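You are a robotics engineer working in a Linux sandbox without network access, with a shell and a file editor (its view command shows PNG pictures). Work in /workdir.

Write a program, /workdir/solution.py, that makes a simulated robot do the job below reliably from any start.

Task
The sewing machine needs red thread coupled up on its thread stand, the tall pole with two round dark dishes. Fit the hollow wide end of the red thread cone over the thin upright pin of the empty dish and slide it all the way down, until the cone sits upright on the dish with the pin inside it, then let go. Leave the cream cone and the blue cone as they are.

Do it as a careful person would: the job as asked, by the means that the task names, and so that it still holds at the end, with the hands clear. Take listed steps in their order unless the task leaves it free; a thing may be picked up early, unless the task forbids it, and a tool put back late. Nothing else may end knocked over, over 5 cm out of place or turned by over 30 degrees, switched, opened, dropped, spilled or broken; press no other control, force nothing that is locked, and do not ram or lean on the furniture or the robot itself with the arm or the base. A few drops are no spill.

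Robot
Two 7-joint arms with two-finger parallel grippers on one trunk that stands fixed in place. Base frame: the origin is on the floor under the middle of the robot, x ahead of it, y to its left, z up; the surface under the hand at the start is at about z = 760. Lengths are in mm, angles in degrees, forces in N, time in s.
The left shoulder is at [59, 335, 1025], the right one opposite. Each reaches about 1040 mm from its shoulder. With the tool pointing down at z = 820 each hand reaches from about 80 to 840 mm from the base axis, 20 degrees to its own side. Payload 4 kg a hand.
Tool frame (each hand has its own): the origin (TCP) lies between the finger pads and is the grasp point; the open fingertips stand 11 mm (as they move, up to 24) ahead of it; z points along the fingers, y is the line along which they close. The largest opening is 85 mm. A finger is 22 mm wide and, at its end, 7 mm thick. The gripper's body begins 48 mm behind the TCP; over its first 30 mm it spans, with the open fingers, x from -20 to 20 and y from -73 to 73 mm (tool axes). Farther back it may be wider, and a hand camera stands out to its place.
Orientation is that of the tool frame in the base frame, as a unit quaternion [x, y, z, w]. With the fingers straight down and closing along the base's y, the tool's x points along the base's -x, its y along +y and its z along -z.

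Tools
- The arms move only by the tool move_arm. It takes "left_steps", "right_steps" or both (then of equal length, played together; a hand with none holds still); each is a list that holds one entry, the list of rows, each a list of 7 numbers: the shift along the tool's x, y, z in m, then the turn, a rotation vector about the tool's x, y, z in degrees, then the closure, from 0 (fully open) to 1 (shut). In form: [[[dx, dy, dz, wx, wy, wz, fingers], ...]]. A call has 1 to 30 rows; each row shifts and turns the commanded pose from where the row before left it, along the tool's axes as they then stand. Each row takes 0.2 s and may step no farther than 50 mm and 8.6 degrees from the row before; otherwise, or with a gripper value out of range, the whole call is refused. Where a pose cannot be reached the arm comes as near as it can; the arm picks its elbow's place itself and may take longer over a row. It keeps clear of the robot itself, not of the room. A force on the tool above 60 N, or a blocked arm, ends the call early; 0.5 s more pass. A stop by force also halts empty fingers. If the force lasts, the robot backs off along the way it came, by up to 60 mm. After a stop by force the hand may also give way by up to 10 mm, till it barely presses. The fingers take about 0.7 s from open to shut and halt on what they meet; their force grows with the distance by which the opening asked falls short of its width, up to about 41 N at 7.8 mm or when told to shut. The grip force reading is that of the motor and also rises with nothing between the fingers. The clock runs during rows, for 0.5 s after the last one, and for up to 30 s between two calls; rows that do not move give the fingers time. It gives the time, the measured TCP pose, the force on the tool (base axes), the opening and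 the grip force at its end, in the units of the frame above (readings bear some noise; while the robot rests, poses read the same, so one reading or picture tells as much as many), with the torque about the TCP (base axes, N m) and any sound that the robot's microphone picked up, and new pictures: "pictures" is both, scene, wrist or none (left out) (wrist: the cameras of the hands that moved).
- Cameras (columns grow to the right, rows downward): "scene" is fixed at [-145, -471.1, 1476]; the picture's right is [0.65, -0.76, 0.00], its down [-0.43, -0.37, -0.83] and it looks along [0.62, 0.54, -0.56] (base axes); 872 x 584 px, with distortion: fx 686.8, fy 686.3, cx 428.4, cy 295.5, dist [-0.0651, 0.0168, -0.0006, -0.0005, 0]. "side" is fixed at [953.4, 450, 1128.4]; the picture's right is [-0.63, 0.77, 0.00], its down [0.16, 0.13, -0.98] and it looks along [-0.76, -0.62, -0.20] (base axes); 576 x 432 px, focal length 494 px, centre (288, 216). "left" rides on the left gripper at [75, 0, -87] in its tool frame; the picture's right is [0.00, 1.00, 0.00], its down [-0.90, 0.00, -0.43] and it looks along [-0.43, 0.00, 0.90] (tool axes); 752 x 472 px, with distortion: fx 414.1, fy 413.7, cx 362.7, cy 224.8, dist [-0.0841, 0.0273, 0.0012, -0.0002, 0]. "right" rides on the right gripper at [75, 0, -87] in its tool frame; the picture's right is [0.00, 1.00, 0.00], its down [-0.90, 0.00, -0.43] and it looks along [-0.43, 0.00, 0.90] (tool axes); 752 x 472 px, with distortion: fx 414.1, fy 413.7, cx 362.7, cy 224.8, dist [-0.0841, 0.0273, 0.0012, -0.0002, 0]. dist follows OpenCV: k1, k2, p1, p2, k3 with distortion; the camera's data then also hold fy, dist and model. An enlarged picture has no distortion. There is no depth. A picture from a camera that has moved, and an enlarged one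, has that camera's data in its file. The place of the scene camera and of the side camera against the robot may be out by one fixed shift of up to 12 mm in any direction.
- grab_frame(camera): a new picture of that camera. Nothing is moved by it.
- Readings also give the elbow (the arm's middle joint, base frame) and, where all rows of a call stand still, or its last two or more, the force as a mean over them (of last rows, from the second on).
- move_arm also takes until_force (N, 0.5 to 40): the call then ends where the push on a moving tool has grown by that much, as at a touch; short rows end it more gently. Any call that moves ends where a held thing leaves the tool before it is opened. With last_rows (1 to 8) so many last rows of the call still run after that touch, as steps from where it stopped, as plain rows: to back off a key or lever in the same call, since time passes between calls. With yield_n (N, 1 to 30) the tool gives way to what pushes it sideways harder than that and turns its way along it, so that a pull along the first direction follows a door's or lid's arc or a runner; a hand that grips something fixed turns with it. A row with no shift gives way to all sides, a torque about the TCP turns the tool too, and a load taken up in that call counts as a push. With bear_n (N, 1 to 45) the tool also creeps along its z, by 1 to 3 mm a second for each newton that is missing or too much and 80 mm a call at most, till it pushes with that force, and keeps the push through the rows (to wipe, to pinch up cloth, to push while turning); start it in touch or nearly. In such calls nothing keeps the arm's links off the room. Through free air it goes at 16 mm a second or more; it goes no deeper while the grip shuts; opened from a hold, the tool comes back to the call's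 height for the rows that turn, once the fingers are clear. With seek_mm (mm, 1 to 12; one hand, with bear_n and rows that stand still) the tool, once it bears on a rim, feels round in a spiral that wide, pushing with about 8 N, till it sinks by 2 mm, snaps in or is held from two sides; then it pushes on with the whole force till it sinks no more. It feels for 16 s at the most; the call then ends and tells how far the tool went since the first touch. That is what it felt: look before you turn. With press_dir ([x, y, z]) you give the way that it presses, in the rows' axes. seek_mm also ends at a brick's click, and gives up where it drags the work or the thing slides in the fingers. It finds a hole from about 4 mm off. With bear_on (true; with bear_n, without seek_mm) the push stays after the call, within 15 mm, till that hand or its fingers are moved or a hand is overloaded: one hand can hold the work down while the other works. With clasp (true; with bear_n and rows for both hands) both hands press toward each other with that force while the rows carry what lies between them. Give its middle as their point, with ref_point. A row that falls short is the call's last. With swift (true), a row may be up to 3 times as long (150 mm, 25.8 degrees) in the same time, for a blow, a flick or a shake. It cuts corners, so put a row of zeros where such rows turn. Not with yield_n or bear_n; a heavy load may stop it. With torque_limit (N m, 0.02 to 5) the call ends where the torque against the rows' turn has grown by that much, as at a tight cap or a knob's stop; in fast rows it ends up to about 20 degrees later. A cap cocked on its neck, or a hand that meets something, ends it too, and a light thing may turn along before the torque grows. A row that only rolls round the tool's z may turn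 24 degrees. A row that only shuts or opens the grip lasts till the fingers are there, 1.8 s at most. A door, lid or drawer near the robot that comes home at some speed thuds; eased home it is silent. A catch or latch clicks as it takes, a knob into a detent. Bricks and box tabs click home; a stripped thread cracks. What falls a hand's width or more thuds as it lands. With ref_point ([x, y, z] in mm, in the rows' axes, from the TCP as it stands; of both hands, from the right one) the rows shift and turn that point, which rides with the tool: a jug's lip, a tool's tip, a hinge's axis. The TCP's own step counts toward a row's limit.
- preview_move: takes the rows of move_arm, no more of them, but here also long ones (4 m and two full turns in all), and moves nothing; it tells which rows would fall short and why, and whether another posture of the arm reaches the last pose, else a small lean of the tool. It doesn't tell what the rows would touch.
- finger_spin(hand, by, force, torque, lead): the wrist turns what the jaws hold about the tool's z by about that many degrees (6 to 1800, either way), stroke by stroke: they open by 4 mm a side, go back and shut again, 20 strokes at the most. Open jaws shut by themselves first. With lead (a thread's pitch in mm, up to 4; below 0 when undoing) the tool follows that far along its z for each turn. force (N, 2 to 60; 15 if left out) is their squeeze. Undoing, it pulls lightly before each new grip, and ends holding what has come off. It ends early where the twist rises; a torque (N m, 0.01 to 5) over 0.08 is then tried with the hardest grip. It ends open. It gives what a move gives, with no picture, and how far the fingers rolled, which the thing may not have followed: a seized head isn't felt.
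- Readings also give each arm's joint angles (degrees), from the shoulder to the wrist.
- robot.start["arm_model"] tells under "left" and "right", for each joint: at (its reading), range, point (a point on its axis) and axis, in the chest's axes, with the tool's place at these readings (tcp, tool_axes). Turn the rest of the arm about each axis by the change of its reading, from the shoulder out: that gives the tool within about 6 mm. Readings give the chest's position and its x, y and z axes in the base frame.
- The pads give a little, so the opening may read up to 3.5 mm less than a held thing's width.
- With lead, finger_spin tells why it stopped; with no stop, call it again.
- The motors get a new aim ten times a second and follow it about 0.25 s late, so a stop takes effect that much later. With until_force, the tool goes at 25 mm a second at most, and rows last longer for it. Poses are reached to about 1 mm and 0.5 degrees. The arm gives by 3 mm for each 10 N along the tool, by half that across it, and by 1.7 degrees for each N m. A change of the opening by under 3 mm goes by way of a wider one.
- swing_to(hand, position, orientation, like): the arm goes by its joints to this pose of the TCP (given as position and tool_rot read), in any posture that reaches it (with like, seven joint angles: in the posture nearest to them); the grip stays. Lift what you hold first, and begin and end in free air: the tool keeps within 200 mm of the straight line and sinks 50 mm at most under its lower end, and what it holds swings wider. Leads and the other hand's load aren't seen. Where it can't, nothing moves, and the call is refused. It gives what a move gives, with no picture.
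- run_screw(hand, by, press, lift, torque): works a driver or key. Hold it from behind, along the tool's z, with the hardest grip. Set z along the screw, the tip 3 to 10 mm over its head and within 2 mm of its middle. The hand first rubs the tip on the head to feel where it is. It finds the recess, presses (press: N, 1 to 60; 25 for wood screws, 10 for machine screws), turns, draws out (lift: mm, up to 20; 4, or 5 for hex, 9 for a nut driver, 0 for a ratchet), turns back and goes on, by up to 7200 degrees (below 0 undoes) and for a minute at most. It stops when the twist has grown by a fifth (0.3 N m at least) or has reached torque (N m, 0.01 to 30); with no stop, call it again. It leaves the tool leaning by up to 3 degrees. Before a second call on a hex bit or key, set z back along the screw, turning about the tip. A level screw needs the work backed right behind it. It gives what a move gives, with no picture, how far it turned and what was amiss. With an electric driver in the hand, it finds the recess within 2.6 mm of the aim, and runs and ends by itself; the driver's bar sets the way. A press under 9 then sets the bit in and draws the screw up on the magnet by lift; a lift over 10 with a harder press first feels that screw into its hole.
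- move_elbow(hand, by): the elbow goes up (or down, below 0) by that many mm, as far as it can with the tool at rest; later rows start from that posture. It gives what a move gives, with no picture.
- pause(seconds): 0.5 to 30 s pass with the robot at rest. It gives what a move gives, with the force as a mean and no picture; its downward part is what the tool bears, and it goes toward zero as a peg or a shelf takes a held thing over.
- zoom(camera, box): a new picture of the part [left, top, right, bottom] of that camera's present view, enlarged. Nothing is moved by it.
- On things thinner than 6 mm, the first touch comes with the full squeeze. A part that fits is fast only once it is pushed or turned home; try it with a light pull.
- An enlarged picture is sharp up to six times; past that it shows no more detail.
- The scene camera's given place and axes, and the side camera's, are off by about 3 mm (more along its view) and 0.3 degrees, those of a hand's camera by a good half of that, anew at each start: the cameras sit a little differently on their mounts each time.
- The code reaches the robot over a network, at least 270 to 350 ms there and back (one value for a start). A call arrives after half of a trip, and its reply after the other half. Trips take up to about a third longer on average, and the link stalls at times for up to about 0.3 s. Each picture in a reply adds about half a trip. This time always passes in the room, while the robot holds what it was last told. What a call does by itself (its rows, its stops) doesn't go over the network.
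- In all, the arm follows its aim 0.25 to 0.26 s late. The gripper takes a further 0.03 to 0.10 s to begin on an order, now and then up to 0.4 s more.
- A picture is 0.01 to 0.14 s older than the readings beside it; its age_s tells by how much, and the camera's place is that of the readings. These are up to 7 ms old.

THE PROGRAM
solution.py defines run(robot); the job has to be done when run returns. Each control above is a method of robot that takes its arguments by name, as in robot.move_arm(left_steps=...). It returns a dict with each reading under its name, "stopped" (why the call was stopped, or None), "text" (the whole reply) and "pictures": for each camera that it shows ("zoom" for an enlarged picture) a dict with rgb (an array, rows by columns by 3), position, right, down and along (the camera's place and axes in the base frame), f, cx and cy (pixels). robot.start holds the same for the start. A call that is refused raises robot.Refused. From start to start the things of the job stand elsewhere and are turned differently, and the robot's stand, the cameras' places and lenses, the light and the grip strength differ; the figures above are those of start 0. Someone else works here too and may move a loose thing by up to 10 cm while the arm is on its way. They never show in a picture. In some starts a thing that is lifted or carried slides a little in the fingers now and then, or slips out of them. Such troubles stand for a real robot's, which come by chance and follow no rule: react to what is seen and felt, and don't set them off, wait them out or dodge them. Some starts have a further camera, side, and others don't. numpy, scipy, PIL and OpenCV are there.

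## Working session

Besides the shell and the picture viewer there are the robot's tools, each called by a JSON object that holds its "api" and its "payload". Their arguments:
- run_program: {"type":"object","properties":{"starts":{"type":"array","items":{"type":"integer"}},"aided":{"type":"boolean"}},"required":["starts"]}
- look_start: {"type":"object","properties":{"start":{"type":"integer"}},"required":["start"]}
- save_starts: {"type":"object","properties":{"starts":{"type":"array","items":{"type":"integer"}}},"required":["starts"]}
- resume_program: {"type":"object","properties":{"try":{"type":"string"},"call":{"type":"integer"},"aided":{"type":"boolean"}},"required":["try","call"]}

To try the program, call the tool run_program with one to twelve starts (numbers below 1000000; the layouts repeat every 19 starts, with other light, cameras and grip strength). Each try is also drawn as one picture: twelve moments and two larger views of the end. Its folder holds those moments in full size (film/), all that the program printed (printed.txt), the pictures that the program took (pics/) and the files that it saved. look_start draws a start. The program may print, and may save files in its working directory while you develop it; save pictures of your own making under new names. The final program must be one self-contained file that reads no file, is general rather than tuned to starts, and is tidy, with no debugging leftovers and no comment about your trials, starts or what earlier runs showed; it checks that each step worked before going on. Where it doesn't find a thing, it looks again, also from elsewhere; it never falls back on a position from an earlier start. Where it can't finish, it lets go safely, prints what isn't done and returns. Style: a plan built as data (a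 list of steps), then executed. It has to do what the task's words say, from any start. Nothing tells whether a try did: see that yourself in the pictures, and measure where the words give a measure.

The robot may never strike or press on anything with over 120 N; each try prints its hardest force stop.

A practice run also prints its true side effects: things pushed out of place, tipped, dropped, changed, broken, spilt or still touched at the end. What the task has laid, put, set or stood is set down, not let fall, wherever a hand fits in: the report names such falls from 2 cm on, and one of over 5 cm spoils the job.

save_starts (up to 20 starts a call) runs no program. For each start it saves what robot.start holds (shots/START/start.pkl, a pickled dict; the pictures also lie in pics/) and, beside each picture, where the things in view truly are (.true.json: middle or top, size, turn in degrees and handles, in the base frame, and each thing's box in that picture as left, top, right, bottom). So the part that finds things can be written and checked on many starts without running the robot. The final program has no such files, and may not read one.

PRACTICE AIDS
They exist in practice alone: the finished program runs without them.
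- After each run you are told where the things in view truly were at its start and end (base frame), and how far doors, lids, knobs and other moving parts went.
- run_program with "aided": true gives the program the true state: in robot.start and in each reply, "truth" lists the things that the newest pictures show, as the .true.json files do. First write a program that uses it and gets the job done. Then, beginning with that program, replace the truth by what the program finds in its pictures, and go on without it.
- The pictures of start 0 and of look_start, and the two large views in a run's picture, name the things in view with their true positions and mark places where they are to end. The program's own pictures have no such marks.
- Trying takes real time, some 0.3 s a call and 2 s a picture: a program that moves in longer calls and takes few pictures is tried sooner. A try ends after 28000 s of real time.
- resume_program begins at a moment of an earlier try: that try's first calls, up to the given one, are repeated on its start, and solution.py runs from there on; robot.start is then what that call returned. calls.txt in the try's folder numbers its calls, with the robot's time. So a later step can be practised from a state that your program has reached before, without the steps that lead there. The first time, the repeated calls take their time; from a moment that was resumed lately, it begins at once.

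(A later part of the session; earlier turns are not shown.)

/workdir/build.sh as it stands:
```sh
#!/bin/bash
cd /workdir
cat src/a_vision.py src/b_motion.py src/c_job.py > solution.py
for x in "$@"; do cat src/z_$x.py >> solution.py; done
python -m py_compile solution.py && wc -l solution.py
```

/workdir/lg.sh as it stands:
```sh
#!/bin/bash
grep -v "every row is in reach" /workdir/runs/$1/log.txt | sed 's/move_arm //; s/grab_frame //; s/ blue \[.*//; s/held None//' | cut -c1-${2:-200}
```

```bash
cd /workdir && cat src/c_job.py src/z_dev.py
```

```text
# --------------------------------------------------------------------- job

class Job:
    """The steps of the job, and what has been seen so far."""

    def __init__(self, robot):
        self.robot = robot
        self.arm = Arm(robot, "left")
        self.watcher = Arm(robot, "right")
        self.stand_views = [View(picture) for picture in robot.start["pictures"].values()]
        self.searches = 0
        self.room = None
        self.cone = None        # the red cone where it was last seen at rest
        self.grasp = None       # the pose in which the hand takes it
        self.held = None        # the red cone in the tool frame, while it is held
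        self.taken = None       # the same, as it was meant to be taken

    # Looking

    def look(self, *cameras):
        views = []
        for camera in cameras:
            try:
                views.append(View(self.robot.grab_frame(camera=camera)["pictures"][camera]))
            except self.robot.Refused:
                continue
        return views

    def locate_cones(self, views, least):
        """The red cone as these views show it, or None. Notes the blue one's place as well."""
        blue = agreed([blue_cone_fits(view, self.room.dish) for view in views], 0.5)
        self.room.blue = blue or self.room.blue
        return agreed([red_cone_fits(view, self.room.dish) for view in views], least)

    def carried(self):
        """The held cone's place in the room."""
        return self.held.moved(self.arm.axes, self.arm.position)

    def look_in_hand(self):
        """Measure how the cone sits in the fingers; gives its place in the room."""
        if self.arm.width < LEAST_WIDTH:
            raise Setback("the cone is not between the fingers")
        view, = self.look("left")
        position, axes = self.arm.position, self.arm.axes
        fingertips = view.flat(position + axes @ [12, 0, 24])[1]
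        edges = [edge[edge[:, 1] < fingertips] for edge in view.colour_edges("red")]
        fit = best_of(fit_near(view, edge, self.carried()) for edge in edges[:1] if len(edge) > 60)
        if fit.score < 0.15:
            raise Setback("the hand camera does not show the cone in the fingers")
        self.held = fit.cone.moved(axes.T, -axes.T @ position)
        return fit.cone

    def check_hold(self):
        self.look_in_hand()
        slid = self.held.distance(self.taken)
        if slid > MOST_SLIDE:
            raise Setback(f"the cone sits {slid:.0f} mm out of place in the fingers")

    def over_pin(self, cone):
        return cone.tilt < 25 and np.linalg.norm((cone.foot - self.room.dish)[:2]) < 20

    def seated(self, cone):
        return self.over_pin(cone) and cone.tilt < 7 and abs(cone.foot[2] - self.room.dish[2]) < 7

    # Moving

    def hand_for(self, cone, like):
        """The pose, turned as little as may be from `like`, that brings the held cone to a place."""
        axes = rotation(like)
        axis = axes @ self.held.axis
        about = np.cross(axis, cone.axis)
        about *= np.radians(angle_between(axis, cone.axis)) / (np.linalg.norm(about) + 1e-9)
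        axes = Rotation.from_rotvec(about).as_matrix() @ axes
        return pose_of(cone.foot - axes @ self.held.foot, axes, like[5])

    def route(self, goal, then=()):
        """Waypoints to a goal that keep clear and in reach, also for the poses to follow; or None."""
        room, start = self.room, self.arm.pose
        loose = None if self.held else self.cone
        high = max(start[2], goal[2], room.dish[2] + PIN_HEIGHT + CONE_HEIGHT)
        by_home = [np.r_[HOME, start[3:]], np.r_[HOME, goal[3:]]]
        detours = [[], [shifted(start, 70 * room.front)], [shifted(start, -70 * room.along)],
                   [shifted(pose, (high - pose[2]) * UP) for pose in (start, goal)]]
        if not self.held:
            detours = [by_home] + detours if abs(goal[5] - start[5]) > 100 else detours + [by_home]
        needed = min(MARGIN, room.clearance([start, goal], self.held, loose) - 2)
        for detour in detours:
            goals = detour + [goal]
            if (room.clearance(path(start, goals, 15, 10), self.held, loose) >= needed
                    and self.arm.can_reach(goals + list(then))):
                return goals
        return None

    def travel(self, goal):
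        goals = self.route(goal)
        if goals is None:
            raise Setback("there is no clear way for the hand")
        if not self.held:
            self.arm.move(goals)
            return
        for pose in path(self.arm.pose, goals, 110, 70):
            width = self.arm.width
            self.arm.move([pose], step=20)
            if width - self.arm.width > 2:
                self.check_hold()

    def choose_grasp(self):
        """Pick the best grasp on the cone that is clear and in reach; gives the way to it."""
        grasps = list((standing_grasps if self.cone.tilt < 50 else lying_grasps)(self.cone))
        gaps = [self.room.clearance(path(grasp, [backed(grasp, STAND_OFFS[0])], 15, 10))
                for grasp in grasps]
        for index in sorted(range(len(grasps)), key=lambda index: -min(gaps[index], MARGIN)):
            if gaps[index] < 0:
                break
            goals = self.route(backed(grasps[index], STAND_OFFS[0]), then=[grasps[index]])
            if goals:
                self.grasp = grasps[index]
                return goals
        raise Setback("the hand cannot get at the cone where it is")

    def seat_pose(self):
        """The hand as it holds a cone that sits on the dish."""
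        return next(grasp for grasp in standing_grasps(Cone(self.room.dish, UP))
                    if self.room.clearance([grasp, shifted(grasp, HOVER * UP)]) > 5)

    def set_down(self):
        """Lower the held cone onto the table, or the dish if the pin is in it."""
        room = self.room
        cone = self.carried()
        axis = UP if cone.tilt < 60 else lying(cone.foot, heading_of(cone.axis)).axis
        height = room.table if cone.tilt < 60 else room.table + LYING_FOOT_HEIGHT
        foot = np.r_[cone.foot[:2], max(cone.foot[2], height + 8)]
        away = np.linalg.norm((foot - room.dish)[:2])
        if self.over_pin(cone) and foot[2] < room.dish[2] + PIN_HEIGHT - 8:
            height = room.dish[2]
        elif away < DISH_RADIUS + 38 and foot[2] > room.dish[2]:
            foot[2] += 10
            self.arm.move([self.hand_for(Cone(foot, cone.axis), self.arm.pose)])
            foot[:2] = room.spot[:2]
        above = self.hand_for(Cone(foot, axis), self.arm.pose)
        self.arm.move([above, shifted(above, min(height + 20 - foot[2], 0) * UP)], step=15)
        self.arm.move([shifted(above, (height - 12 - foot[2]) * UP)], step=5, until_force=TOUCH)

    def let_go(self):
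        """Open the fingers and draw the hand back, clear of the cone."""
        self.held = None
        if self.arm.width >= LEAST_WIDTH:
            self.arm.set_fingers(0.0)
        self.arm.move([backed(self.arm.pose, STAND_OFFS[0])], step=20)
        if self.arm.closure:
            self.arm.set_fingers(0.0)

    def make_safe(self):
        """After a setback: set down whatever is held and take the hand clear."""
        if self.held and self.arm.width >= LEAST_WIDTH:
            try:
                self.set_down()
            except Setback as setback:
                print(f"while setting the cone down: {setback}")
        if self.arm.closure or self.room and self.arm.position[2] < self.room.table + CONE_HEIGHT:
            self.let_go()

    # The steps of the plan

    def get_ready(self):
        self.watcher.move([WATCH_POSE], step=30)
        self.arm.move([np.r_[HOME, self.arm.pose[3:]]], step=30)
        self.arm.swing(READY_POSE, READY_JOINTS)

    def find_stand(self):
        if self.searches:
            self.arm.move([np.r_[HOME, self.arm.pose[3:]], LOOKOUTS[self.searches % len(LOOKOUTS)]])
            self.stand_views = self.stand_views[-3:] + self.look("left", "right", "scene", "side")
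        self.searches += 1
        found = search_stand(self.stand_views)
        if found is None:
            raise Setback("no empty dish is in sight")
        self.room = Room(*found)

    def measure_stand(self):
        seat, views = self.seat_pose(), []
        for back, rise in ((270, 30), (190, 20)):
            self.travel(shifted(backed(seat, back), (rise - GRIP_HEIGHT) * UP))
            views += self.look("left")
        dish = measure_dish(views, self.room.dish)
        if dish is None:
            raise Setback("the hand camera does not show the empty dish")
        self.room = Room(dish, heading_of(self.room.along))

    def find_cone(self):
        self.cone = self.locate_cones(self.look("left", "right", "scene"), 0.6)
        for lookout in LOOKOUTS:
            if self.cone:
                break
            self.travel(lookout)
            self.cone = self.locate_cones(self.look("left", "right", "scene", "side"), 0.4)
        if not self.cone:
            raise Setback("the red cone is not in sight")
        return "check the seat" if self.seated(self.cone) else None

    def reach(self):
        """Close in by stages, going on only while the cone is seen where it was before."""
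        self.arm.move(self.choose_grasp())
        self.arm.raise_elbow()
        stage = 0
        for _ in range(20):
            seen = self.locate_cones(self.look("left"), 0.3)
            if seen is None:
                raise Setback("the hand camera does not show the cone where it was")
            moved = seen.distance(self.cone)
            self.grasp = shifted(self.grasp, seen.point(GRIP_HEIGHT) - self.cone.point(GRIP_HEIGHT))
            self.cone = seen
            if moved > 7:
                if stage:
                    self.arm.move([backed(self.arm.pose, STAND_OFFS[0] - STAND_OFFS[stage])])
                self.arm.move(self.choose_grasp())
                stage = 0
            elif stage + 1 < len(STAND_OFFS):
                stage += 1
                last = stage + 1 == len(STAND_OFFS)
                if self.arm.move([backed(self.grasp, STAND_OFFS[stage])], step=15,
                                 until_force=2 * TOUCH if last else None):
                    raise Setback("the hand touched something on its way to the cone")
            else:
                return
        raise Setback("the cone does not stay in one place")

    def grip(self):
        if np.linalg.norm(self.grasp[:3] - self.arm.position) > 3:
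            self.arm.move([self.grasp], step=5, until_force=2 * TOUCH)
        axes = rotation(self.grasp)
        self.arm.set_fingers(1.0)
        self.held = self.taken = self.cone.moved(axes.T, -axes.T @ self.grasp[:3])
        if not 35 < self.arm.width < 62:
            raise Setback(f"the fingers closed to {self.arm.width:.0f} mm, which is not the cone")

    def carry(self):
        """Take the cone, low over the table, to the free spot before the dish."""
        room = self.room
        if self.over_pin(self.cone):
            return "bring the cone over the pin"
        slant = np.degrees(np.arctan2(-self.taken.axis[2], -self.taken.axis[0]))
        upright = self.cone.tilt < 50 or abs(slant - SLANT) < 5
        if upright:
            cone = Cone(room.spot + CARRY_HEIGHT * UP, UP)
            like = grasp_pose(cone, level(bearing(room.spot) - 45), slant, GRIP_HEIGHT)
            like[5] = nearest_turn(like[5], bearing(room.spot) + 135)
        else:
            cone = lying(room.spot + CARRY_HEIGHT * UP, bearing(room.spot) + 110)
            spin = Rotation.from_euler("z", heading_of(cone.axis) - heading_of(self.cone.axis), degrees=True)
            like = pose_of(cone.foot, spin.as_matrix() @ self.arm.axes, bearing(room.spot))
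        goal = self.hand_for(cone, like)
        rise = max(CARRY_HEIGHT, goal[2] - self.arm.position[2])
        self.arm.move([shifted(self.arm.pose, rise * UP)], step=10)
        self.check_hold()
        self.travel(goal)
        self.check_hold()
        if abs(slant - SLANT) > 5:
            raise Setback("the cone was moved to where it can be taken properly")
        return None

    def hover(self):
        """Raise the cone beside the dish and bring its opening over the pin."""
        target = Cone(self.room.dish + HOVER * UP, UP)
        if not self.over_pin(self.carried()):
            beside = Cone(target.foot + RISE_DISTANCE * self.room.front, UP)
            self.arm.move([self.hand_for(beside, self.seat_pose())], step=20)
            self.check_hold()
        for _ in range(4):
            self.arm.move([self.hand_for(target, self.seat_pose())], step=15)
            if np.linalg.norm(self.look_in_hand().foot - target.foot) < 4:
                return
        raise Setback("the cone does not come to rest over the pin")

    def lower(self):
        below = Cone(self.room.dish - 12 * UP, UP)
        touched = self.arm.move([self.hand_for(below, self.arm.pose)], step=5, until_force=TOUCH)
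        cone = self.look_in_hand()
        if not (touched and self.seated(cone)):
            raise Setback(f"the cone stopped {cone.foot[2] - self.room.dish[2]:.0f} mm over the dish")

    def check_seat(self):
        self.cone = Cone(self.room.dish, UP)
        self.travel(backed(self.seat_pose(), STAND_OFFS[0]))
        view, = self.look("left")
        fit = best_of(fit_near(view, edge, self.cone) for edge in view.colour_edges("red"))
        if fit.score < 0.35 or not self.seated(fit.cone):
            raise Setback("the cone is not seen sitting upright on the dish")


Step = namedtuple("Step", "name action resume_at")

PLAN = [
    Step("get the hands ready", Job.get_ready, "get the hands ready"),
    Step("find the thread stand", Job.find_stand, "find the thread stand"),
    Step("measure the empty dish", Job.measure_stand, "find the thread stand"),
    Step("find the red cone", Job.find_cone, "find the red cone"),
    Step("reach for the cone", Job.reach, "find the red cone"),
    Step("grip the cone", Job.grip, "find the red cone"),
    Step("carry the cone to the stand", Job.carry, "find the red cone"),
    Step("bring the cone over the pin", Job.hover, "find the red cone"),
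    Step("slide the cone down the pin", Job.lower, "find the red cone"),
    Step("let go", Job.let_go, "find the red cone"),
    Step("check the seat", Job.check_seat, "find the red cone"),
]


def run(robot):
    """Work through the plan. A step may name the step to go on with, or raise a Setback."""
    job = Job(robot)
    names = [step.name for step in PLAN]
    index = setbacks = 0
    while index < len(PLAN):
        step = PLAN[index]
        try:
            jump = step.action(job)
            index = names.index(jump) if jump else index + 1
        except (Setback, robot.Refused) as setback:
            print(f"{step.name}: {setback}")
            setbacks += 1
            try:
                job.make_safe()
            except (Setback, robot.Refused) as trouble:
                print(f"while taking the hand clear: {trouble}")
            if setbacks > MOST_SETBACKS:
                print("Not done: " + "; ".join(names[index:]))
                return
            index = names.index(step.resume_at)
    print("Done: the red cone sits upright on the dish with the pin inside it.")


# ---- development logging (not part of the final program)
import time as _time
_run = run
class _Proxy:
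    def __init__(s, r): s._r = r; s.start = r.start; s.Refused = r.Refused; s.n = 0
    def __getattr__(s, name):
        f = getattr(s._r, name)
        def call(**k):
            res = f(**k); s.n += 1
            import inspect
            who = '<'.join(x.function for x in inspect.stack()[1:7] if x.function not in ('run', '_run', 'call', '<module>', 'main', '_run_code', 'g', 'look'))
            o = [f'{s.n} {name} {who}']
            if name == 'preview_move': o.append(res['text'][:150])
            if name == 'grab_frame': o.append(k['camera'])
            if name == 'move_elbow': o.append(res['text'].split('\n')[0][:80])
            if 'left_position' in res:
                o += [f"t={res['clock']} p={res['left_position']} w={res['left_gripper_width']} F={res['left_force']} J={[round(j) for j in res['left_joint angles']]} el={[round(j) for j in res['left_elbow']]}"]
                if res['stopped']: o.append(res['stopped'][:90])
            for t in res.get('truth') or []:
                if 'cone' in t['name'] and name == 'grab_frame' and t['yaw'] != 90: o.append(f"T{t['centre']}/{t['tilt']}")
            _log(*o)
            return res
        return call
def _log(*a):
    with open('log.txt', 'a') as f: print(*a, file=f)
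def _wrap(name):
    f = getattr(Job, name)
    def g(self, *a):
        r = f(self, *a)
        _log('      ', name, '->', None if r is None else f'{r.point(58)} tilt {r.tilt:.1f} hd {heading_of(r.axis):.0f}', 'held', self.held and f'{self.held.foot} off {self.held.distance(self.taken):.1f}', 'blue', self.room.blue and self.room.blue.foot, 'dish', self.room.dish)
        return r
    setattr(Job, name, g)
_wrap('locate_cones'); _wrap('look_in_hand')
_init = Setback.__init__
def _sb(self, *a): _log('   SETBACK', *a); _init(self, *a)
Setback.__init__ = _sb
def run(robot):
    np.set_printoptions(precision=1, suppress=True, linewidth=250)
    _run(_Proxy(robot))
```

```bash
cd /workdir && ls runs && ./lg.sh 010_start0 230 | head -130
```

```text
002_start9
003_start9
005_start0
005_start1
005_start10
005_start2
005_start3
005_start4
005_start5
005_start6
005_start7
005_start8
006_start0
006_start1
006_start11
006_start12
006_start13
006_start14
006_start3
006_start4
007_start1
008_start10
008_start2
009_start0
009_start10
009_start7
010_start0
1 move<get_ready t=45.1 p=[549.8, 162.7, 1070.3] w=76.3 F=[0.1, 0.7, 0.1] J=[1, 18, 5, 95, -47, 62, -90] el=[186, 332, 1426]
2 move<get_ready t=47.7 p=[319.3, 69.6, 1100.3] w=85.2 F=[-0.5, -0.6, 0.3] J=[11, -14, -8, 122, -42, 51, -112] el=[-37, 355, 1434]
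3 swing_to swing<get_ready t=50.9 p=[319.8, 70.2, 1099.5] w=85.2 F=[0.7, -0.4, 0.2] J=[44, 8, -1, 88, 0, 84, -135] el=[103, 297, 1443]
   SETBACK no empty dish is in sight
4 move<find_stand t=53.7 p=[329.4, 201.2, 1150.6] w=85.2 F=[-0.9, -0.4, -0.4] J=[33, -3, 8, 90, 0, 92, -125] el=[45, 344, 1449]
5 find_stand left T[499.0, 18.0, 784.0]/96
6 find_stand right T[499.0, 18.0, 784.0]/96
7 find_stand scene T[499.0, 18.0, 784.0]/96
8 find_stand side T[499.0, 18.0, 784.0]/96
10 move<travel<measure_stand t=59.8 p=[509.9, 287.9, 1044.1] w=85.2 F=[-0.5, -0.4, -0.6] J=[1, 20, 32, 103, -56, 79, -59] el=[202, 334, 1416]
11 measure_stand left T[499.0, 18.0, 784.0]/96
13 move<travel<measure_stand t=62.2 p=[526.3, 231.5, 976.2] w=85.2 F=[-0.3, -0.2, 0.0] J=[5, 25, 28, 110, -64, 68, -53] el=[244, 320, 1404]
14 measure_stand left T[499.0, 18.0, 784.0]/96
15 find_cone left T[499.0, 18.0, 784.0]/96
16 find_cone right T[499.0, 18.0, 784.0]/96
17 find_cone scene T[499.0, 18.0, 784.0]/96
       locate_cones -> [497.1  20.1 782.6] tilt 95.9 hd -136 
19 move<reach t=72.0 p=[450.2, -25.2, 927.2] w=85.2 F=[-0.3, 0.0, -0.2] J=[76, 41, 36, 82, 4, 64, -94] el=[130, 61, 1340]
20 move_elbow raise_elbow<reach clock: 74.0 t=74.0 p=[450.9, -24.6, 927.6] w=85.2 F=[0.0, 0.6, 0.3] J=[63, 38, 11, 81, 20, 66, -107] el=[183, 102, 1355]
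21 reach left T[499.0, 18.0, 784.0]/96
       locate_cones -> [498.8  19.4 786.4] tilt 95.9 hd -136 
22 move<reach t=76.8 p=[467.9, -9.9, 887.8] w=85.2 F=[0.0, 0.4, -0.2] J=[61, 41, 12, 84, 21, 60, -107] el=[199, 94, 1343]
23 reach left T[499.0, 18.0, 784.0]/96
       locate_cones -> [498.5  19.3 786.3] tilt 95.9 hd -136 
24 move<reach t=79.5 p=[479.4, 0.4, 851.9] w=85.2 F=[-0.3, -0.7, -0.4] J=[60, 44, 12, 86, 22, 55, -108] el=[211, 80, 1328]
25 reach left T[499.0, 18.0, 784.0]/96
       locate_cones -> [498.4  19.4 785.8] tilt 95.9 hd -136 
26 move<reach t=84.4 p=[501.3, 22.1, 790.9] w=85.2 F=[1.0, -1.1, -0.6] J=[57, 49, 13, 89, 22, 46, -108] el=[237, 63, 1298]
27 reach left T[499.0, 18.0, 784.0]/96
       locate_cones -> [498.8  19.5 785.6] tilt 95.9 hd -136 
28 set_fingers<grip t=87.8 p=[500.9, 21.7, 791.4] w=51.9 F=[-0.5, 0.1, 0.2] J=[58, 49, 14, 90, 22, 45, -109] el=[237, 64, 1298]
29 move<carry t=89.2 p=[500.8, 21.8, 811.5] w=51.9 F=[-0.1, -0.6, -1.4] J=[57, 47, 13, 89, 22, 48, -108] el=[231, 75, 1310]
30 look_in_hand<check_hold<carry left T[498.0, 19.0, 804.0]/96
       look_in_hand -> [497.1  19.8 807. ] tilt 94.4 hd -136 held [48.4 -1.6 23.6] off 3.2
32 move<travel<carry t=93.6 p=[486.2, 48.8, 815.2] w=46.7 F=[-1.1, 0.3, 4.4] J=[32, 39, -11, 99, 27, 38, -56] el=[290, 194, 1349]
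33 look_in_hand<check_hold<travel<carry left T[486.0, 50.0, 785.0]/96
       look_in_hand -> [482.   51.2 793.6] tilt 85.4 hd 179 held [47.4 -3.4 36.1] off 19.6
   SETBACK the cone sits 20 mm out of place in the fingers
34 move<set_down<make_safe t=95.9 p=[482.1, 49.3, 814.8] w=45.2 F=[-0.4, -0.2, 5.7] J=[45, 37, 2, 109, 37, 26, -72] el=[246, 157, 1364]
35 move<set_down<make_safe t=97.2 p=[481.6, 49.7, 814.1] w=45.0 F=[0.3, 0.8, -0.4] J=[45, 37, 2, 109, 38, 25, -72] el=[241, 153, 1362] stopped in row 2 (left hand): the force on the tool changed by as much as was asked; the c
36 set_fingers<let_go<make_safe t=98.8 p=[481.0, 50.4, 814.0] w=85.2 F=[1.0, -0.2, -0.7] J=[45, 37, 3, 109, 38, 25, -72] el=[239, 157, 1362]
37 move<let_go<make_safe t=101.4 p=[427.2, 42.4, 953.4] w=85.2 F=[-1.0, 0.2, -0.4] J=[46, 20, -5, 106, 28, 47, -64] el=[163, 232, 1422]
38 find_cone left T[485.0, 48.0, 784.0]/96
39 find_cone right T[485.0, 48.0, 784.0]/96
40 find_cone scene T[485.0, 48.0, 784.0]/96
       locate_cones -> [485.5  48.8 786.9] tilt 95.9 hd 178 
42 move<reach t=113.2 p=[319.0, 68.7, 1099.6] w=85.2 F=[-0.4, -1.0, 0.4] J=[40, 4, -12, 93, 9, 78, 90] el=[85, 319, 1445]
43 move<reach t=117.1 p=[474.5, 50.4, 942.5] w=85.2 F=[-0.1, -0.6, 0.1] J=[31, 28, -7, 90, 8, 57, 141] el=[233, 234, 1396]
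44 move_elbow raise_elbow<reach clock: 118.2 t=118.2 p=[473.9, 50.8, 942.7] w=85.2 F=[0.6, -0.3, -0.1] J=[31, 28, -7, 90, 8, 57, 141] el=[231, 234, 1398]
45 reach left T[485.0, 48.0, 784.0]/96
       locate_cones -> [482.8  47.8 784.9] tilt 95.9 hd 178 
46 move<reach t=121.4 p=[474.7, 47.3, 896.2] w=85.2 F=[0.5, 0.2, 0.6] J=[32, 32, -7, 93, 9, 51, 139] el=[252, 218, 1384]
47 reach left T[485.0, 48.0, 784.0]/96
       locate_cones -> [483.   47.7 784.7] tilt 95.9 hd 178 
48 move<reach t=124.2 p=[479.0, 48.0, 856.3] w=85.2 F=[-0.8, -0.3, -0.3] J=[33, 35, -5, 96, 10, 45, 139] el=[264, 203, 1371]
49 reach left T[485.0, 48.0, 784.0]/96
       locate_cones -> [483.2  47.3 784.5] tilt 95.9 hd 178 
50 move<reach t=129.3 p=[488.0, 45.8, 789.0] w=85.2 F=[-0.4, 0.4, -0.2] J=[32, 42, -5, 97, 11, 36, 138] el=[304, 183, 1336]
51 reach left T[485.0, 48.0, 784.0]/96
       locate_cones -> [483.5  47.5 784.8] tilt 95.9 hd 178 
52 move<grip t=131.6 p=[485.9, 48.3, 791.0] w=85.2 F=[0.9, -0.7, -0.2] J=[32, 42, -5, 98, 11, 36, 138] el=[299, 187, 1338]
53 set_fingers<grip t=133.4 p=[485.9, 48.1, 791.1] w=49.8 F=[-2.1, 0.5, 0.6] J=[32, 42, -5, 98, 11, 36, 138] el=[299, 186, 1339]
54 move<carry t=134.9 p=[485.7, 48.5, 812.1] w=49.8 F=[-0.9, 0.2, -1.3] J=[32, 40, -6, 97, 11, 38, 138] el=[292, 196, 1349]
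55 look_in_hand<check_hold<carry left T[485.0, 48.0, 804.0]/96
       look_in_hand -> [481.   48.2 812.7] tilt 110.6 hd 178 held [-51.6  -0.2 -15.8] off 19.4
   SETBACK the cone sits 19 mm out of place in the fingers
56 move<set_down<make_safe t=137.5 p=[481.6, 48.5, 817.7] w=49.8 F=[-0.8, -0.2, -0.1] J=[25, 46, -10, 82, 3, 59, 148] el=[337, 205, 1314] stopped in row 5 (left hand): the arm was blocked; the commanded pose is now the measured 
   SETBACK the left arm stopped in row 5 (left hand): the arm was blocked
57 set_fingers<let_go<make_safe t=139.1 p=[481.2, 48.5, 817.8] w=85.2 F=[-0.8, 0.5, -0.9] J=[25, 46, -10, 82, 3, 60, 148] el=[339, 207, 1314]
58 move<let_go<make_safe t=140.4 p=[482.9, 48.7, 834.3] w=85.2 F=[-0.1, 0.3, -0.2] J=[25, 45, -11, 81, 3, 62, 148] el=[333, 209, 1322] stopped in row 3 (left hand): the arm was blocked; the commanded pose is now the measured 
   SETBACK the left arm stopped in row 3 (left hand): the arm was blocked
59 find_cone left T[470.0, 43.0, 784.0]/96
60 find_cone right T[470.0, 43.0, 784.0]/96
61 find_cone scene T[470.0, 43.0, 784.0]/96
       locate_cones -> [468.8  42.4 785.1] tilt 95.9 hd 173 
63 move<reach t=147.2 p=[455.9, 43.4, 938.7] w=85.2 F=[-1.0, 0.2, -0.5] J=[30, 27, -11, 93, 10, 56, 142] el=[228, 240, 1402]
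64 move_elbow raise_elbow<reach clock: 148.3 t=148.3 p=[456.1, 43.2, 938.4] w=85.2 F=[-0.3, -0.2, -0.1] J=[30, 27, -11, 93, 10, 56, 142] el=[225, 237, 1399]
65 reach left T[470.0, 43.0, 784.0]/96
       locate_cones -> [468.   42.7 785. ] tilt 95.9 hd 173 
66 move<reach t=152.4 p=[459.5, 44.2, 895.7] w=85.2 F=[0.5, -0.2, -0.4] J=[31, 30, -9, 96, 10, 49, 142] el=[243, 225, 1388]
67 reach left T[470.0, 43.0, 784.0]/96
       locate_cones -> [468.4  42.6 784.9] tilt 95.9 hd 173 
68 move<reach t=155.1 p=[466.0, 42.8, 856.7] w=85.2 F=[-1.1, -0.4, 0.0] J=[31, 34, -9, 98, 12, 44, 141] el=[267, 209, 1372]
69 reach left T[470.0, 43.0, 784.0]/96
       locate_cones -> [468.4  42.5 784.7] tilt 95.9 hd 173 
70 move<reach t=159.8 p=[469.9, 42.5, 791.0] w=85.2 F=[-0.1, -0.5, -0.2] J=[32, 41, -8, 100, 14, 34, 138] el=[300, 192, 1339]
71 reach left T[470.0, 43.0, 784.0]/96
       locate_cones -> [469.1  42.7 784.8] tilt 95.9 hd 173 
72 set_fingers<grip t=163.2 p=[470.0, 42.4, 791.5] w=50.1 F=[-0.3, -0.2, 1.4] J=[31, 41, -8, 100, 14, 34, 138] el=[299, 194, 1342]
73 move<carry t=164.7 p=[470.9, 41.5, 811.8] w=50.1 F=[-0.1, -0.2, -1.0] J=[32, 39, -7, 99, 12, 37, 140] el=[288, 196, 1353]
74 look_in_hand<check_hold<carry left T[471.0, 42.0, 804.0]/96
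       look_in_hand -> [467.4  42.  812.1] tilt 110.8 hd 173 held [-52.6  -0.  -15.5] off 19.0
   SETBACK the cone sits 19 mm out of place in the fingers
75 move<set_down<make_safe t=167.4 p=[467.6, 42.5, 804.8] w=50.1 F=[-0.5, -0.2, -1.9] J=[25, 47, -13, 85, 6, 57, 148] el=[339, 207, 1312]
76 move<set_down<make_safe t=168.7 p=[467.9, 42.1, 802.8] w=50.1 F=[-0.2, 0.2, 0.8] J=[25, 47, -14, 84, 7, 57, 148] el=[339, 207, 1311] stopped in row 2 (left hand): the force on the tool changed by as much as was asked; the c
77 set_fingers<let_go<make_safe t=170.4 p=[467.9, 42.1, 802.8] w=84.7 F=[0.7, -0.6, -0.6] J=[25, 47, -13, 84, 7, 57, 148] el=[339, 207, 1311]
78 move<let_go<make_safe t=172.2 p=[476.5, 43.4, 867.9] w=84.7 F=[0.3, -0.7, -0.8] J=[24, 43, -15, 79, 6, 67, 149] el=[323, 221, 1334] stopped in row 5 (left hand): the arm was blocked; the commanded pose is now the measured 
   SETBACK the left arm stopped in row 5 (left hand): the arm was blocked
79 find_cone left T[461.0, 40.0, 784.0]/96
80 find_cone right T[461.0, 40.0, 784.0]/96
81 find_cone scene T[461.0, 40.0, 784.0]/96
       locate_cones -> [459.1  40.2 785.3] tilt 95.9 hd 176 
83 move<reach t=177.6 p=[446.5, 41.4, 943.3] w=84.7 F=[0.6, -0.1, -1.2] J=[30, 26, -13, 93, 12, 57, 137] el=[224, 245, 1403]
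84 move_elbow raise_elbow<reach clock: 178.8 t=178.8 p=[446.6, 41.0, 942.9] w=84.7 F=[0.4, 0.3, 0.1] J=[30, 26, -14, 93, 11, 57, 137] el=[225, 242, 1404]
85 reach left T[461.0, 40.0, 784.0]/96
       locate_cones -> [458.7  40.2 785. ] tilt 95.9 hd 176 
86 move<reach t=182.9 p=[452.2, 41.1, 895.8] w=84.7 F=[0.4, 0.3, -0.2] J=[30, 30, -13, 97, 13, 49, 135] el=[245, 232, 1388]
87 reach left T[461.0, 40.0, 784.0]/96
       locate_cones -> [458.8  39.9 784.9] tilt 95.9 hd 176 
88 move<reach t=185.7 p=[453.8, 39.9, 854.4] w=84.7 F=[0.2, -0.1, 0.8] J=[31, 34, -11, 99, 14, 44, 135] el=[262, 213, 1373]
89 reach left T[461.0, 40.0, 784.0]/96
       locate_cones -> [458.9  40.1 784.5] tilt 95.9 hd 176 
90 move<reach t=190.1 p=[462.2, 41.2, 790.3] w=84.7 F=[-0.2, 0.2, 0.3] J=[32, 41, -9, 101, 17, 34, 133] el=[299, 191, 1343]
91 reach left T[461.0, 40.0, 784.0]/96
       locate_cones -> [459.4  39.9 784.7] tilt 95.9 hd 176 
92 set_fingers<grip t=193.2 p=[462.3, 41.1, 790.7] w=49.9 F=[-0.2, 0.1, 0.6] J=[31, 41, -9, 101, 17, 34, 133] el=[296, 191, 1342]
93 move<carry t=194.7 p=[462.3, 40.2, 812.8] w=49.9 F=[0.1, -0.1, -1.7] J=[31, 39, -10, 100, 16, 38, 133] el=[290, 203, 1353]
94 look_in_hand<check_hold<carry left T[461.0, 40.0, 806.0]/96
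       look_in_hand -> [459.1  39.7 808.3] tilt 99.6 hd 176 held [-54.3  -0.1   0.6] off 4.8
96 move<travel<carry t=198.7 p=[460.0, 57.4, 810.5] w=49.9 F=[-0.1, 0.3, -1.3] J=[38, 37, 5, 102, -4, 36, 87] el=[265, 176, 1356]
97 move<travel<carry t=201.6 p=[457.1, 72.0, 813.5] w=50.4 F=[-0.7, 0.0, -0.2] J=[46, 38, 22, 104, -24, 40, 42] el=[244, 146, 1359]
98 move<travel<carry t=204.4 p=[457.0, 91.7, 813.7] w=50.0 F=[1.3, 0.0, 4.5] J=[54, 40, 38, 106, -40, 45, -7] el=[230, 116, 1344]
99 move<travel<carry t=207.3 p=[452.3, 105.8, 811.6] w=50.0 F=[-0.3, -2.0, 5.6] J=[58, 45, 52, 106, -52, 55, -60] el=[225, 77, 1318]
100 look_in_hand<check_hold<carry left T[451.0, 103.0, 784.0]/96
   SETBACK the hand camera does not show the cone in the fingers
101 move<set_down<make_safe t=209.3 p=[452.0, 106.3, 812.5] w=50.0 F=[-3.1, -0.1, 10.4] J=[62, 46, 54, 106, -49, 55, -65] el=[211, 64, 1311]
102 move<set_down<make_safe t=210.5 p=[451.3, 106.8, 812.7] w=50.0 F=[-0.3, 1.3, 1.4] J=[62, 46, 55, 106, -49, 55, -64] el=[211, 61, 1313] stopped in row 2 (left hand): the force on the tool changed by as much as was asked; the c
103 set_fingers<let_go<make_safe t=212.2 p=[452.3, 106.9, 812.3] w=84.5 F=[0.0, 0.2, -0.5] J=[62, 47, 55, 105, -49, 55, -64] el=[213, 63, 1309]
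104 move<let_go<make_safe t=214.6 p=[456.9, 113.2, 963.0] w=84.5 F=[0.3, 0.3, 0.9] J=[67, 34, 65, 94, -34, 74, -76] el=[164, 110, 1370]
105 find_cone left T[451.0, 105.0, 784.0]/96
```

```bash
cd /workdir && cat runs/010_start0/printed.txt; ./lg.sh 010_start0 200 | tail -n +130 | wc -l;  ./lg.sh 010_start0 200 | tail -n +130 | grep -n "SETBACK"
```

```text
find the thread stand: no empty dish is in sight
carry the cone to the stand: the cone sits 20 mm out of place in the fingers
carry the cone to the stand: the cone sits 19 mm out of place in the fingers
while setting the cone down: the left arm stopped in row 5 (left hand): the arm was blocked
while taking the hand clear: the left arm stopped in row 3 (left hand): the arm was blocked
carry the cone to the stand: the cone sits 19 mm out of place in the fingers
while taking the hand clear: the left arm stopped in row 5 (left hand): the arm was blocked
carry the cone to the stand: the hand camera does not show the cone in the fingers
carry the cone to the stand: the cone sits 58 mm out of place in the fingers
while setting the cone down: the left arm stopped in row 1 (left hand): the held thing left the tool
carry the cone to the stand: the cone sits 23 mm out of place in the fingers
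carry the cone to the stand: the hand camera does not show the cone in the fingers
reach for the cone: the cone does not stay in one place
carry the cone to the stand: the hand camera does not show the cone in the fingers
reach for the cone: the cone does not stay in one place
carry the cone to the stand: the hand camera does not show the cone in the fingers
carry the cone to the stand: the hand camera does not show the cone in the fingers
Not done: carry the cone to the stand; bring the cone over the pin; slide the cone down the pin; let go; check the seat
359
23:   SETBACK the cone sits 58 mm out of place in the fingers
25:   SETBACK the left arm stopped in row 1 (left hand): the held thing left the tool
49:   SETBACK the cone sits 23 mm out of place in the fingers
75:   SETBACK the hand camera does not show the cone in the fingers
148:   SETBACK the cone does not stay in one place
192:   SETBACK the hand camera does not show the cone in the fingers
265:   SETBACK the cone does not stay in one place
327:   SETBACK the hand camera does not show the cone in the fingers
355:   SETBACK the hand camera does not show the cone in the fingers
```

```bash
cd /workdir && ./lg.sh 010_start0 170 | tail -n +130 | sed -n '1,110p'
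```

```text
105 find_cone left T[451.0, 105.0, 784.0]/96
106 find_cone right T[451.0, 105.0, 784.0]/96
107 find_cone scene T[451.0, 105.0, 784.0]/96
       locate_cones -> [450.1 107.  784.6] tilt 95.9 hd 80 
109 move<reach t=226.1 p=[317.8, 68.8, 1100.7] w=84.5 F=[-0.2, -0.2, 0.9] J=[108, -13, 79, 108, -22, 65, 20] el=[100, 413, 1432]
110 move<reach t=231.8 p=[470.4, 231.3, 880.9] w=84.5 F=[0.8, -0.3, -0.1] J=[122, -71, 105, 102, 19, 56, 86] el=[280, 656, 1166]
111 move_elbow raise_elbow<reach clock: 234.0 t=234.0 p=[470.9, 231.1, 881.2] w=84.5 F=[-0.4, 1.0, -0.5] J=[130, -55, 130, 102, -10, 55, 115] el=[294, 579, 1270]
112 reach left T[451.0, 105.0, 784.0]/96
       locate_cones -> [450.8 105.1 785.7] tilt 95.9 hd 80 
113 move<reach t=236.4 p=[468.1, 195.8, 857.0] w=84.5 F=[0.4, -0.5, 0.3] J=[134, -57, 130, 105, -11, 48, 115] el=[317, 573, 1256]
114 reach left T[451.0, 105.0, 784.0]/96
       locate_cones -> [450.3 104.5 785.4] tilt 95.9 hd 80 
115 move<reach t=238.9 p=[460.5, 164.3, 831.9] w=84.5 F=[0.0, -0.1, -0.4] J=[137, -60, 130, 108, -10, 41, 114] el=[341, 566, 1238]
116 reach left T[451.0, 105.0, 784.0]/96
       locate_cones -> [450.9 105.  785.3] tilt 95.9 hd 80 
117 move<reach t=243.5 p=[453.2, 115.7, 789.8] w=84.5 F=[-0.2, -0.1, 0.7] J=[143, -66, 132, 110, -11, 32, 115] el=[378, 545, 1201]
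118 reach left T[451.0, 105.0, 784.0]/96
       locate_cones -> [451.1 105.7 785.5] tilt 95.9 hd 80 
119 set_fingers<grip t=246.6 p=[453.4, 115.9, 790.1] w=49.4 F=[-0.9, -0.2, -0.1] J=[143, -66, 132, 110, -11, 32, 115] el=[378, 545, 1201]
120 move<carry t=248.6 p=[453.8, 114.7, 847.5] w=50.7 F=[-0.1, -0.7, 0.1] J=[142, -58, 129, 110, -15, 37, 113] el=[349, 534, 1255]
121 look_in_hand<check_hold<carry left T[448.0, 86.0, 785.0]/96
       look_in_hand -> [455.  86. 789.] tilt 94.8 hd 85 held [ 12.4 -10.7 100.3] off 58.2
   SETBACK the cone sits 58 mm out of place in the fingers
122 move<set_down<make_safe t=250.5 p=[453.9, 114.8, 847.7] w=0.0 F=[0.0, 0.0, -0.1] J=[142, -58, 129, 110, -15, 37, 113] el=[349, 534, 1255] stopped in row 1 (left hand)
   SETBACK the left arm stopped in row 1 (left hand): the held thing left the tool
123 move<let_go<make_safe t=252.9 p=[474.7, 229.9, 941.6] w=0.0 F=[0.0, -0.7, -0.2] J=[129, -49, 126, 100, -13, 62, 111] el=[268, 565, 1302]
124 set_fingers<let_go<make_safe t=255.0 p=[474.7, 230.0, 941.7] w=85.3 F=[0.0, -0.1, -0.3] J=[129, -49, 126, 100, -13, 62, 111] el=[269, 566, 1303]
125 find_cone left T[450.0, 85.0, 784.0]/96
126 find_cone right T[450.0, 85.0, 784.0]/96
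127 find_cone scene T[450.0, 85.0, 784.0]/96
       locate_cones -> [450.3  85.2 786.2] tilt 95.9 hd 83 
129 move<reach t=261.2 p=[465.1, 210.0, 885.9] w=85.3 F=[1.2, -1.0, 0.1] J=[130, -53, 128, 107, -13, 49, 114] el=[285, 579, 1279]
130 move_elbow raise_elbow<reach clock: 263.4 t=263.4 p=[464.6, 210.1, 885.8] w=85.3 F=[-0.1, 0.1, 0.3] J=[150, -42, 162, 106, -40, 62, 140] el=[310, 457, 1340]
131 reach left T[450.0, 85.0, 784.0]/96
       locate_cones -> [450.2  85.  785.9] tilt 95.9 hd 83 
132 move<reach t=265.9 p=[460.4, 176.3, 857.8] w=85.3 F=[0.7, 0.2, -0.3] J=[146, -48, 150, 110, -36, 50, 135] el=[324, 489, 1310]
133 reach left T[450.0, 85.0, 784.0]/96
       locate_cones -> [450.3  85.2 785.5] tilt 95.9 hd 83 
134 move<reach t=268.5 p=[457.3, 144.7, 831.0] w=85.3 F=[0.2, -0.2, 0.0] J=[147, -53, 146, 111, -35, 42, 134] el=[350, 502, 1279]
135 reach left T[450.0, 85.0, 784.0]/96
       locate_cones -> [450.4  85.2 785.2] tilt 95.9 hd 83 
136 move<reach t=272.9 p=[452.1, 96.3, 790.0] w=85.3 F=[-0.3, 0.1, 0.1] J=[152, -59, 143, 113, -38, 31, 136] el=[384, 487, 1243]
137 reach left T[450.0, 85.0, 784.0]/96
       locate_cones -> [450.5  85.3 785.1] tilt 95.9 hd 83 
138 set_fingers<grip t=276.0 p=[453.1, 95.9, 790.1] w=49.3 F=[-0.1, 1.0, -0.8] J=[152, -59, 143, 113, -39, 31, 137] el=[383, 487, 1243]
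139 move<carry t=278.1 p=[452.5, 95.3, 847.2] w=46.1 F=[-0.8, 0.4, -2.4] J=[152, -50, 143, 113, -39, 37, 131] el=[353, 468, 1294]
140 look_in_hand<check_hold<carry left T[451.0, 82.0, 817.0]/96
       look_in_hand -> [451.2  82.8 819.9] tilt 95.0 hd 84 held [27.4 -1.2 68.5] off 23.0
   SETBACK the cone sits 23 mm out of place in the fingers
141 move<set_down<make_safe t=280.0 p=[452.9, 95.6, 832.9] w=46.1 F=[-0.4, 0.2, -1.8] J=[151, -54, 142, 113, -38, 36, 133] el=[360, 482, 1280]
142 move<set_down<make_safe t=282.1 p=[453.3, 94.9, 814.0] w=46.1 F=[0.1, -0.2, 1.3] J=[151, -56, 143, 113, -39, 34, 136] el=[375, 482, 1259] stopped in row 6 (left hand)
143 set_fingers<let_go<make_safe t=283.7 p=[453.3, 94.9, 814.0] w=85.1 F=[0.3, 0.5, 0.7] J=[151, -56, 143, 113, -39, 34, 136] el=[373, 483, 1261]
144 move<let_go<make_safe t=286.2 p=[466.4, 213.2, 907.2] w=85.1 F=[0.6, -0.3, 1.3] J=[139, -44, 146, 106, -31, 59, 130] el=[290, 505, 1331]
145 find_cone left T[452.0, 81.0, 784.0]/96
146 find_cone right T[452.0, 81.0, 784.0]/96
147 find_cone scene T[452.0, 81.0, 784.0]/96
       locate_cones -> [452.   80.8 785.8] tilt 95.9 hd 84 
149 move<reach t=294.2 p=[453.2, 91.8, 941.3] w=84.5 F=[-0.7, -0.3, 0.2] J=[176, -30, 136, 97, 18, 59, 52] el=[269, 330, 1388]
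150 move_elbow raise_elbow<reach clock: 295.4 t=295.4 p=[452.8, 92.0, 941.1] w=84.5 F=[-0.2, -0.2, -0.3] J=[175, -30, 136, 97, 18, 59, 52] el=[269, 330, 1388]
151 reach left T[452.0, 81.0, 784.0]/96
       locate_cones -> [451.9  81.8 782.3] tilt 95.9 hd 84 
152 move<reach t=298.4 p=[452.3, 88.6, 892.7] w=84.5 F=[0.7, 0.7, -0.4] J=[175, -35, 135, 101, 24, 52, 46] el=[299, 331, 1372]
153 reach left T[452.0, 81.0, 784.0]/96
       locate_cones -> [452.5  84.9 782. ] tilt 95.9 hd 84 
154 move<reach t=301.4 p=[453.2, 90.3, 853.3] w=84.5 F=[0.3, 0.4, -0.2] J=[176, -39, 135, 103, 30, 48, 42] el=[328, 330, 1353]
155 reach left T[452.0, 81.0, 784.0]/96
       locate_cones -> [452.5  85.4 782.7] tilt 95.9 hd 84 
156 move<reach t=306.2 p=[451.4, 81.5, 789.2] w=84.5 F=[0.2, -0.8, -0.2] J=[175, -49, 131, 106, 45, 43, 29] el=[377, 339, 1298]
157 reach left T[452.0, 81.0, 784.0]/96
       locate_cones -> [453.1  90.1 781.1] tilt 95.9 hd 84 
158 move<grip t=308.9 p=[453.0, 87.3, 787.6] w=84.5 F=[-0.9, 0.3, -0.6] J=[175, -49, 132, 107, 46, 42, 29] el=[376, 343, 1302]
159 set_fingers<grip t=310.8 p=[453.1, 87.1, 788.1] w=48.6 F=[0.3, 0.2, 0.8] J=[175, -49, 132, 106, 46, 43, 29] el=[375, 344, 1305]
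160 move<carry t=312.2 p=[453.7, 87.3, 811.3] w=48.6 F=[0.1, -0.6, -0.3] J=[174, -48, 129, 105, 44, 46, 30] el=[370, 347, 1314]
161 look_in_hand<check_hold<carry left T[453.0, 81.0, 807.0]/96
   SETBACK the hand camera does not show the cone in the fingers
162 move<set_down<make_safe t=314.4 p=[454.3, 86.6, 810.9] w=48.6 F=[0.5, 0.2, -1.0] J=[173, -48, 129, 106, 44, 46, 30] el=[370, 353, 1310]
163 move<set_down<make_safe t=316.6 p=[452.8, 87.1, 788.1] w=48.6 F=[0.3, -0.5, 0.4] J=[175, -49, 131, 107, 47, 43, 27] el=[379, 345, 1303] stopped in row 7 (left hand): 
164 set_fingers<let_go<make_safe t=318.5 p=[452.9, 88.5, 788.2] w=85.4 F=[-0.6, -0.5, -0.2] J=[174, -49, 131, 107, 47, 43, 28] el=[375, 345, 1298]
165 move<let_go<make_safe t=320.9 p=[454.2, 103.8, 938.5] w=85.4 F=[-0.7, -0.2, 0.2] J=[164, -37, 116, 99, 32, 62, 39] el=[304, 386, 1363]
166 find_cone left T[453.0, 82.0, 784.0]/96
167 find_cone right T[453.0, 82.0, 784.0]/96
168 find_cone scene T[453.0, 82.0, 784.0]/96
       locate_cones -> [452.8  82.3 783. ] tilt 95.9 hd 85 
170 move<reach t=326.1 p=[453.8, 94.0, 937.7] w=85.4 F=[0.5, -0.1, -0.4] J=[166, -38, 117, 97, 32, 64, 38] el=[312, 378, 1362]
171 move_elbow raise_elbow<reach clock: 327.8 t=327.8 p=[453.6, 93.9, 938.7] w=85.4 F=[-0.4, -0.6, -0.2] J=[173, -32, 132, 97, 21, 60, 49] el=[277, 339, 1390]
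172 reach left T[453.0, 82.0, 784.0]/96
       locate_cones -> [452.8  82.7 781.2] tilt 89.3 hd 85 
174 move<reach t=330.6 p=[452.4, 76.9, 936.9] w=85.4 F=[-0.2, -0.5, 0.4] J=[175, -39, 121, 93, 36, 69, 33] el=[318, 338, 1357]
175 reach left T[453.0, 82.0, 784.0]/96
       locate_cones -> [452.7  81.1 784.5] tilt 95.9 hd 85 
177 move<reach t=333.5 p=[453.6, 94.6, 938.9] w=85.4 F=[0.0, -0.5, 0.3] J=[166, -38, 116, 98, 33, 63, 37] el=[306, 380, 1358]
178 reach left T[453.0, 82.0, 784.0]/96
       locate_cones -> [452.8  82.4 781.8] tilt 89.4 hd 85 
180 move<reach t=336.3 p=[451.7, 77.6, 935.8] w=85.4 F=[0.4, -0.1, 0.0] J=[175, -39, 120, 93, 36, 69, 33] el=[321, 338, 1356]
181 reach left T[453.0, 82.0, 784.0]/96
       locate_cones -> [452.6  81.  784.7] tilt 95.9 hd 85 
183 move<reach t=339.3 p=[453.0, 92.8, 942.4] w=85.4 F=[0.6, -0.2, 1.2] J=[166, -38, 116, 97, 32, 64, 38] el=[308, 380, 1361]
184 reach left T[453.0, 82.0, 784.0]/96
       locate_cones -> [452.7  82.5 782.9] tilt 95.9 hd 85 
185 move<reach t=342.3 p=[454.0, 90.5, 894.1] w=85.4 F=[0.0, -0.2, 0.3] J=[168, -42, 120, 101, 37, 58, 35] el=[330, 374, 1344]
186 reach left T[453.0, 82.0, 784.0]/96
       locate_cones -> [452.9  85.2 782.6] tilt 95.9 hd 85 
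187 move<reach t=345.3 p=[453.0, 88.5, 853.5] w=85.4 F=[-0.3, -0.1, -0.3] J=[171, -44, 124, 104, 40, 51, 31] el=[347, 362, 1330]
188 reach left T[453.0, 82.0, 784.0]/96
       locate_cones -> [452.9  82.9 783.9] tilt 99.2 hd 85 
189 move<reach t=350.1 p=[452.3, 79.7, 789.2] w=85.4 F=[0.0, 0.2, -0.1] J=[175, -50, 130, 106, 47, 44, 27] el=[380, 342, 1299]
190 reach left T[453.0, 82.0, 784.0]/96
       locate_cones -> [453.6  92.5 780.8] tilt 95.9 hd 85 
191 move<reach t=353.6 p=[455.0, 95.8, 938.4] w=85.4 F=[-0.9, -1.0, 0.6] J=[165, -38, 116, 98, 33, 63, 38] el=[307, 380, 1361]
193 move<reach t=356.2 p=[465.0, 218.9, 879.6] w=85.4 F=[0.5, 0.6, 0.7] J=[120, -74, 100, 108, 26, 51, 76] el=[270, 673, 1150]
```

```bash
cd /workdir && ./build.sh dev
```

```text
935 solution.py
```

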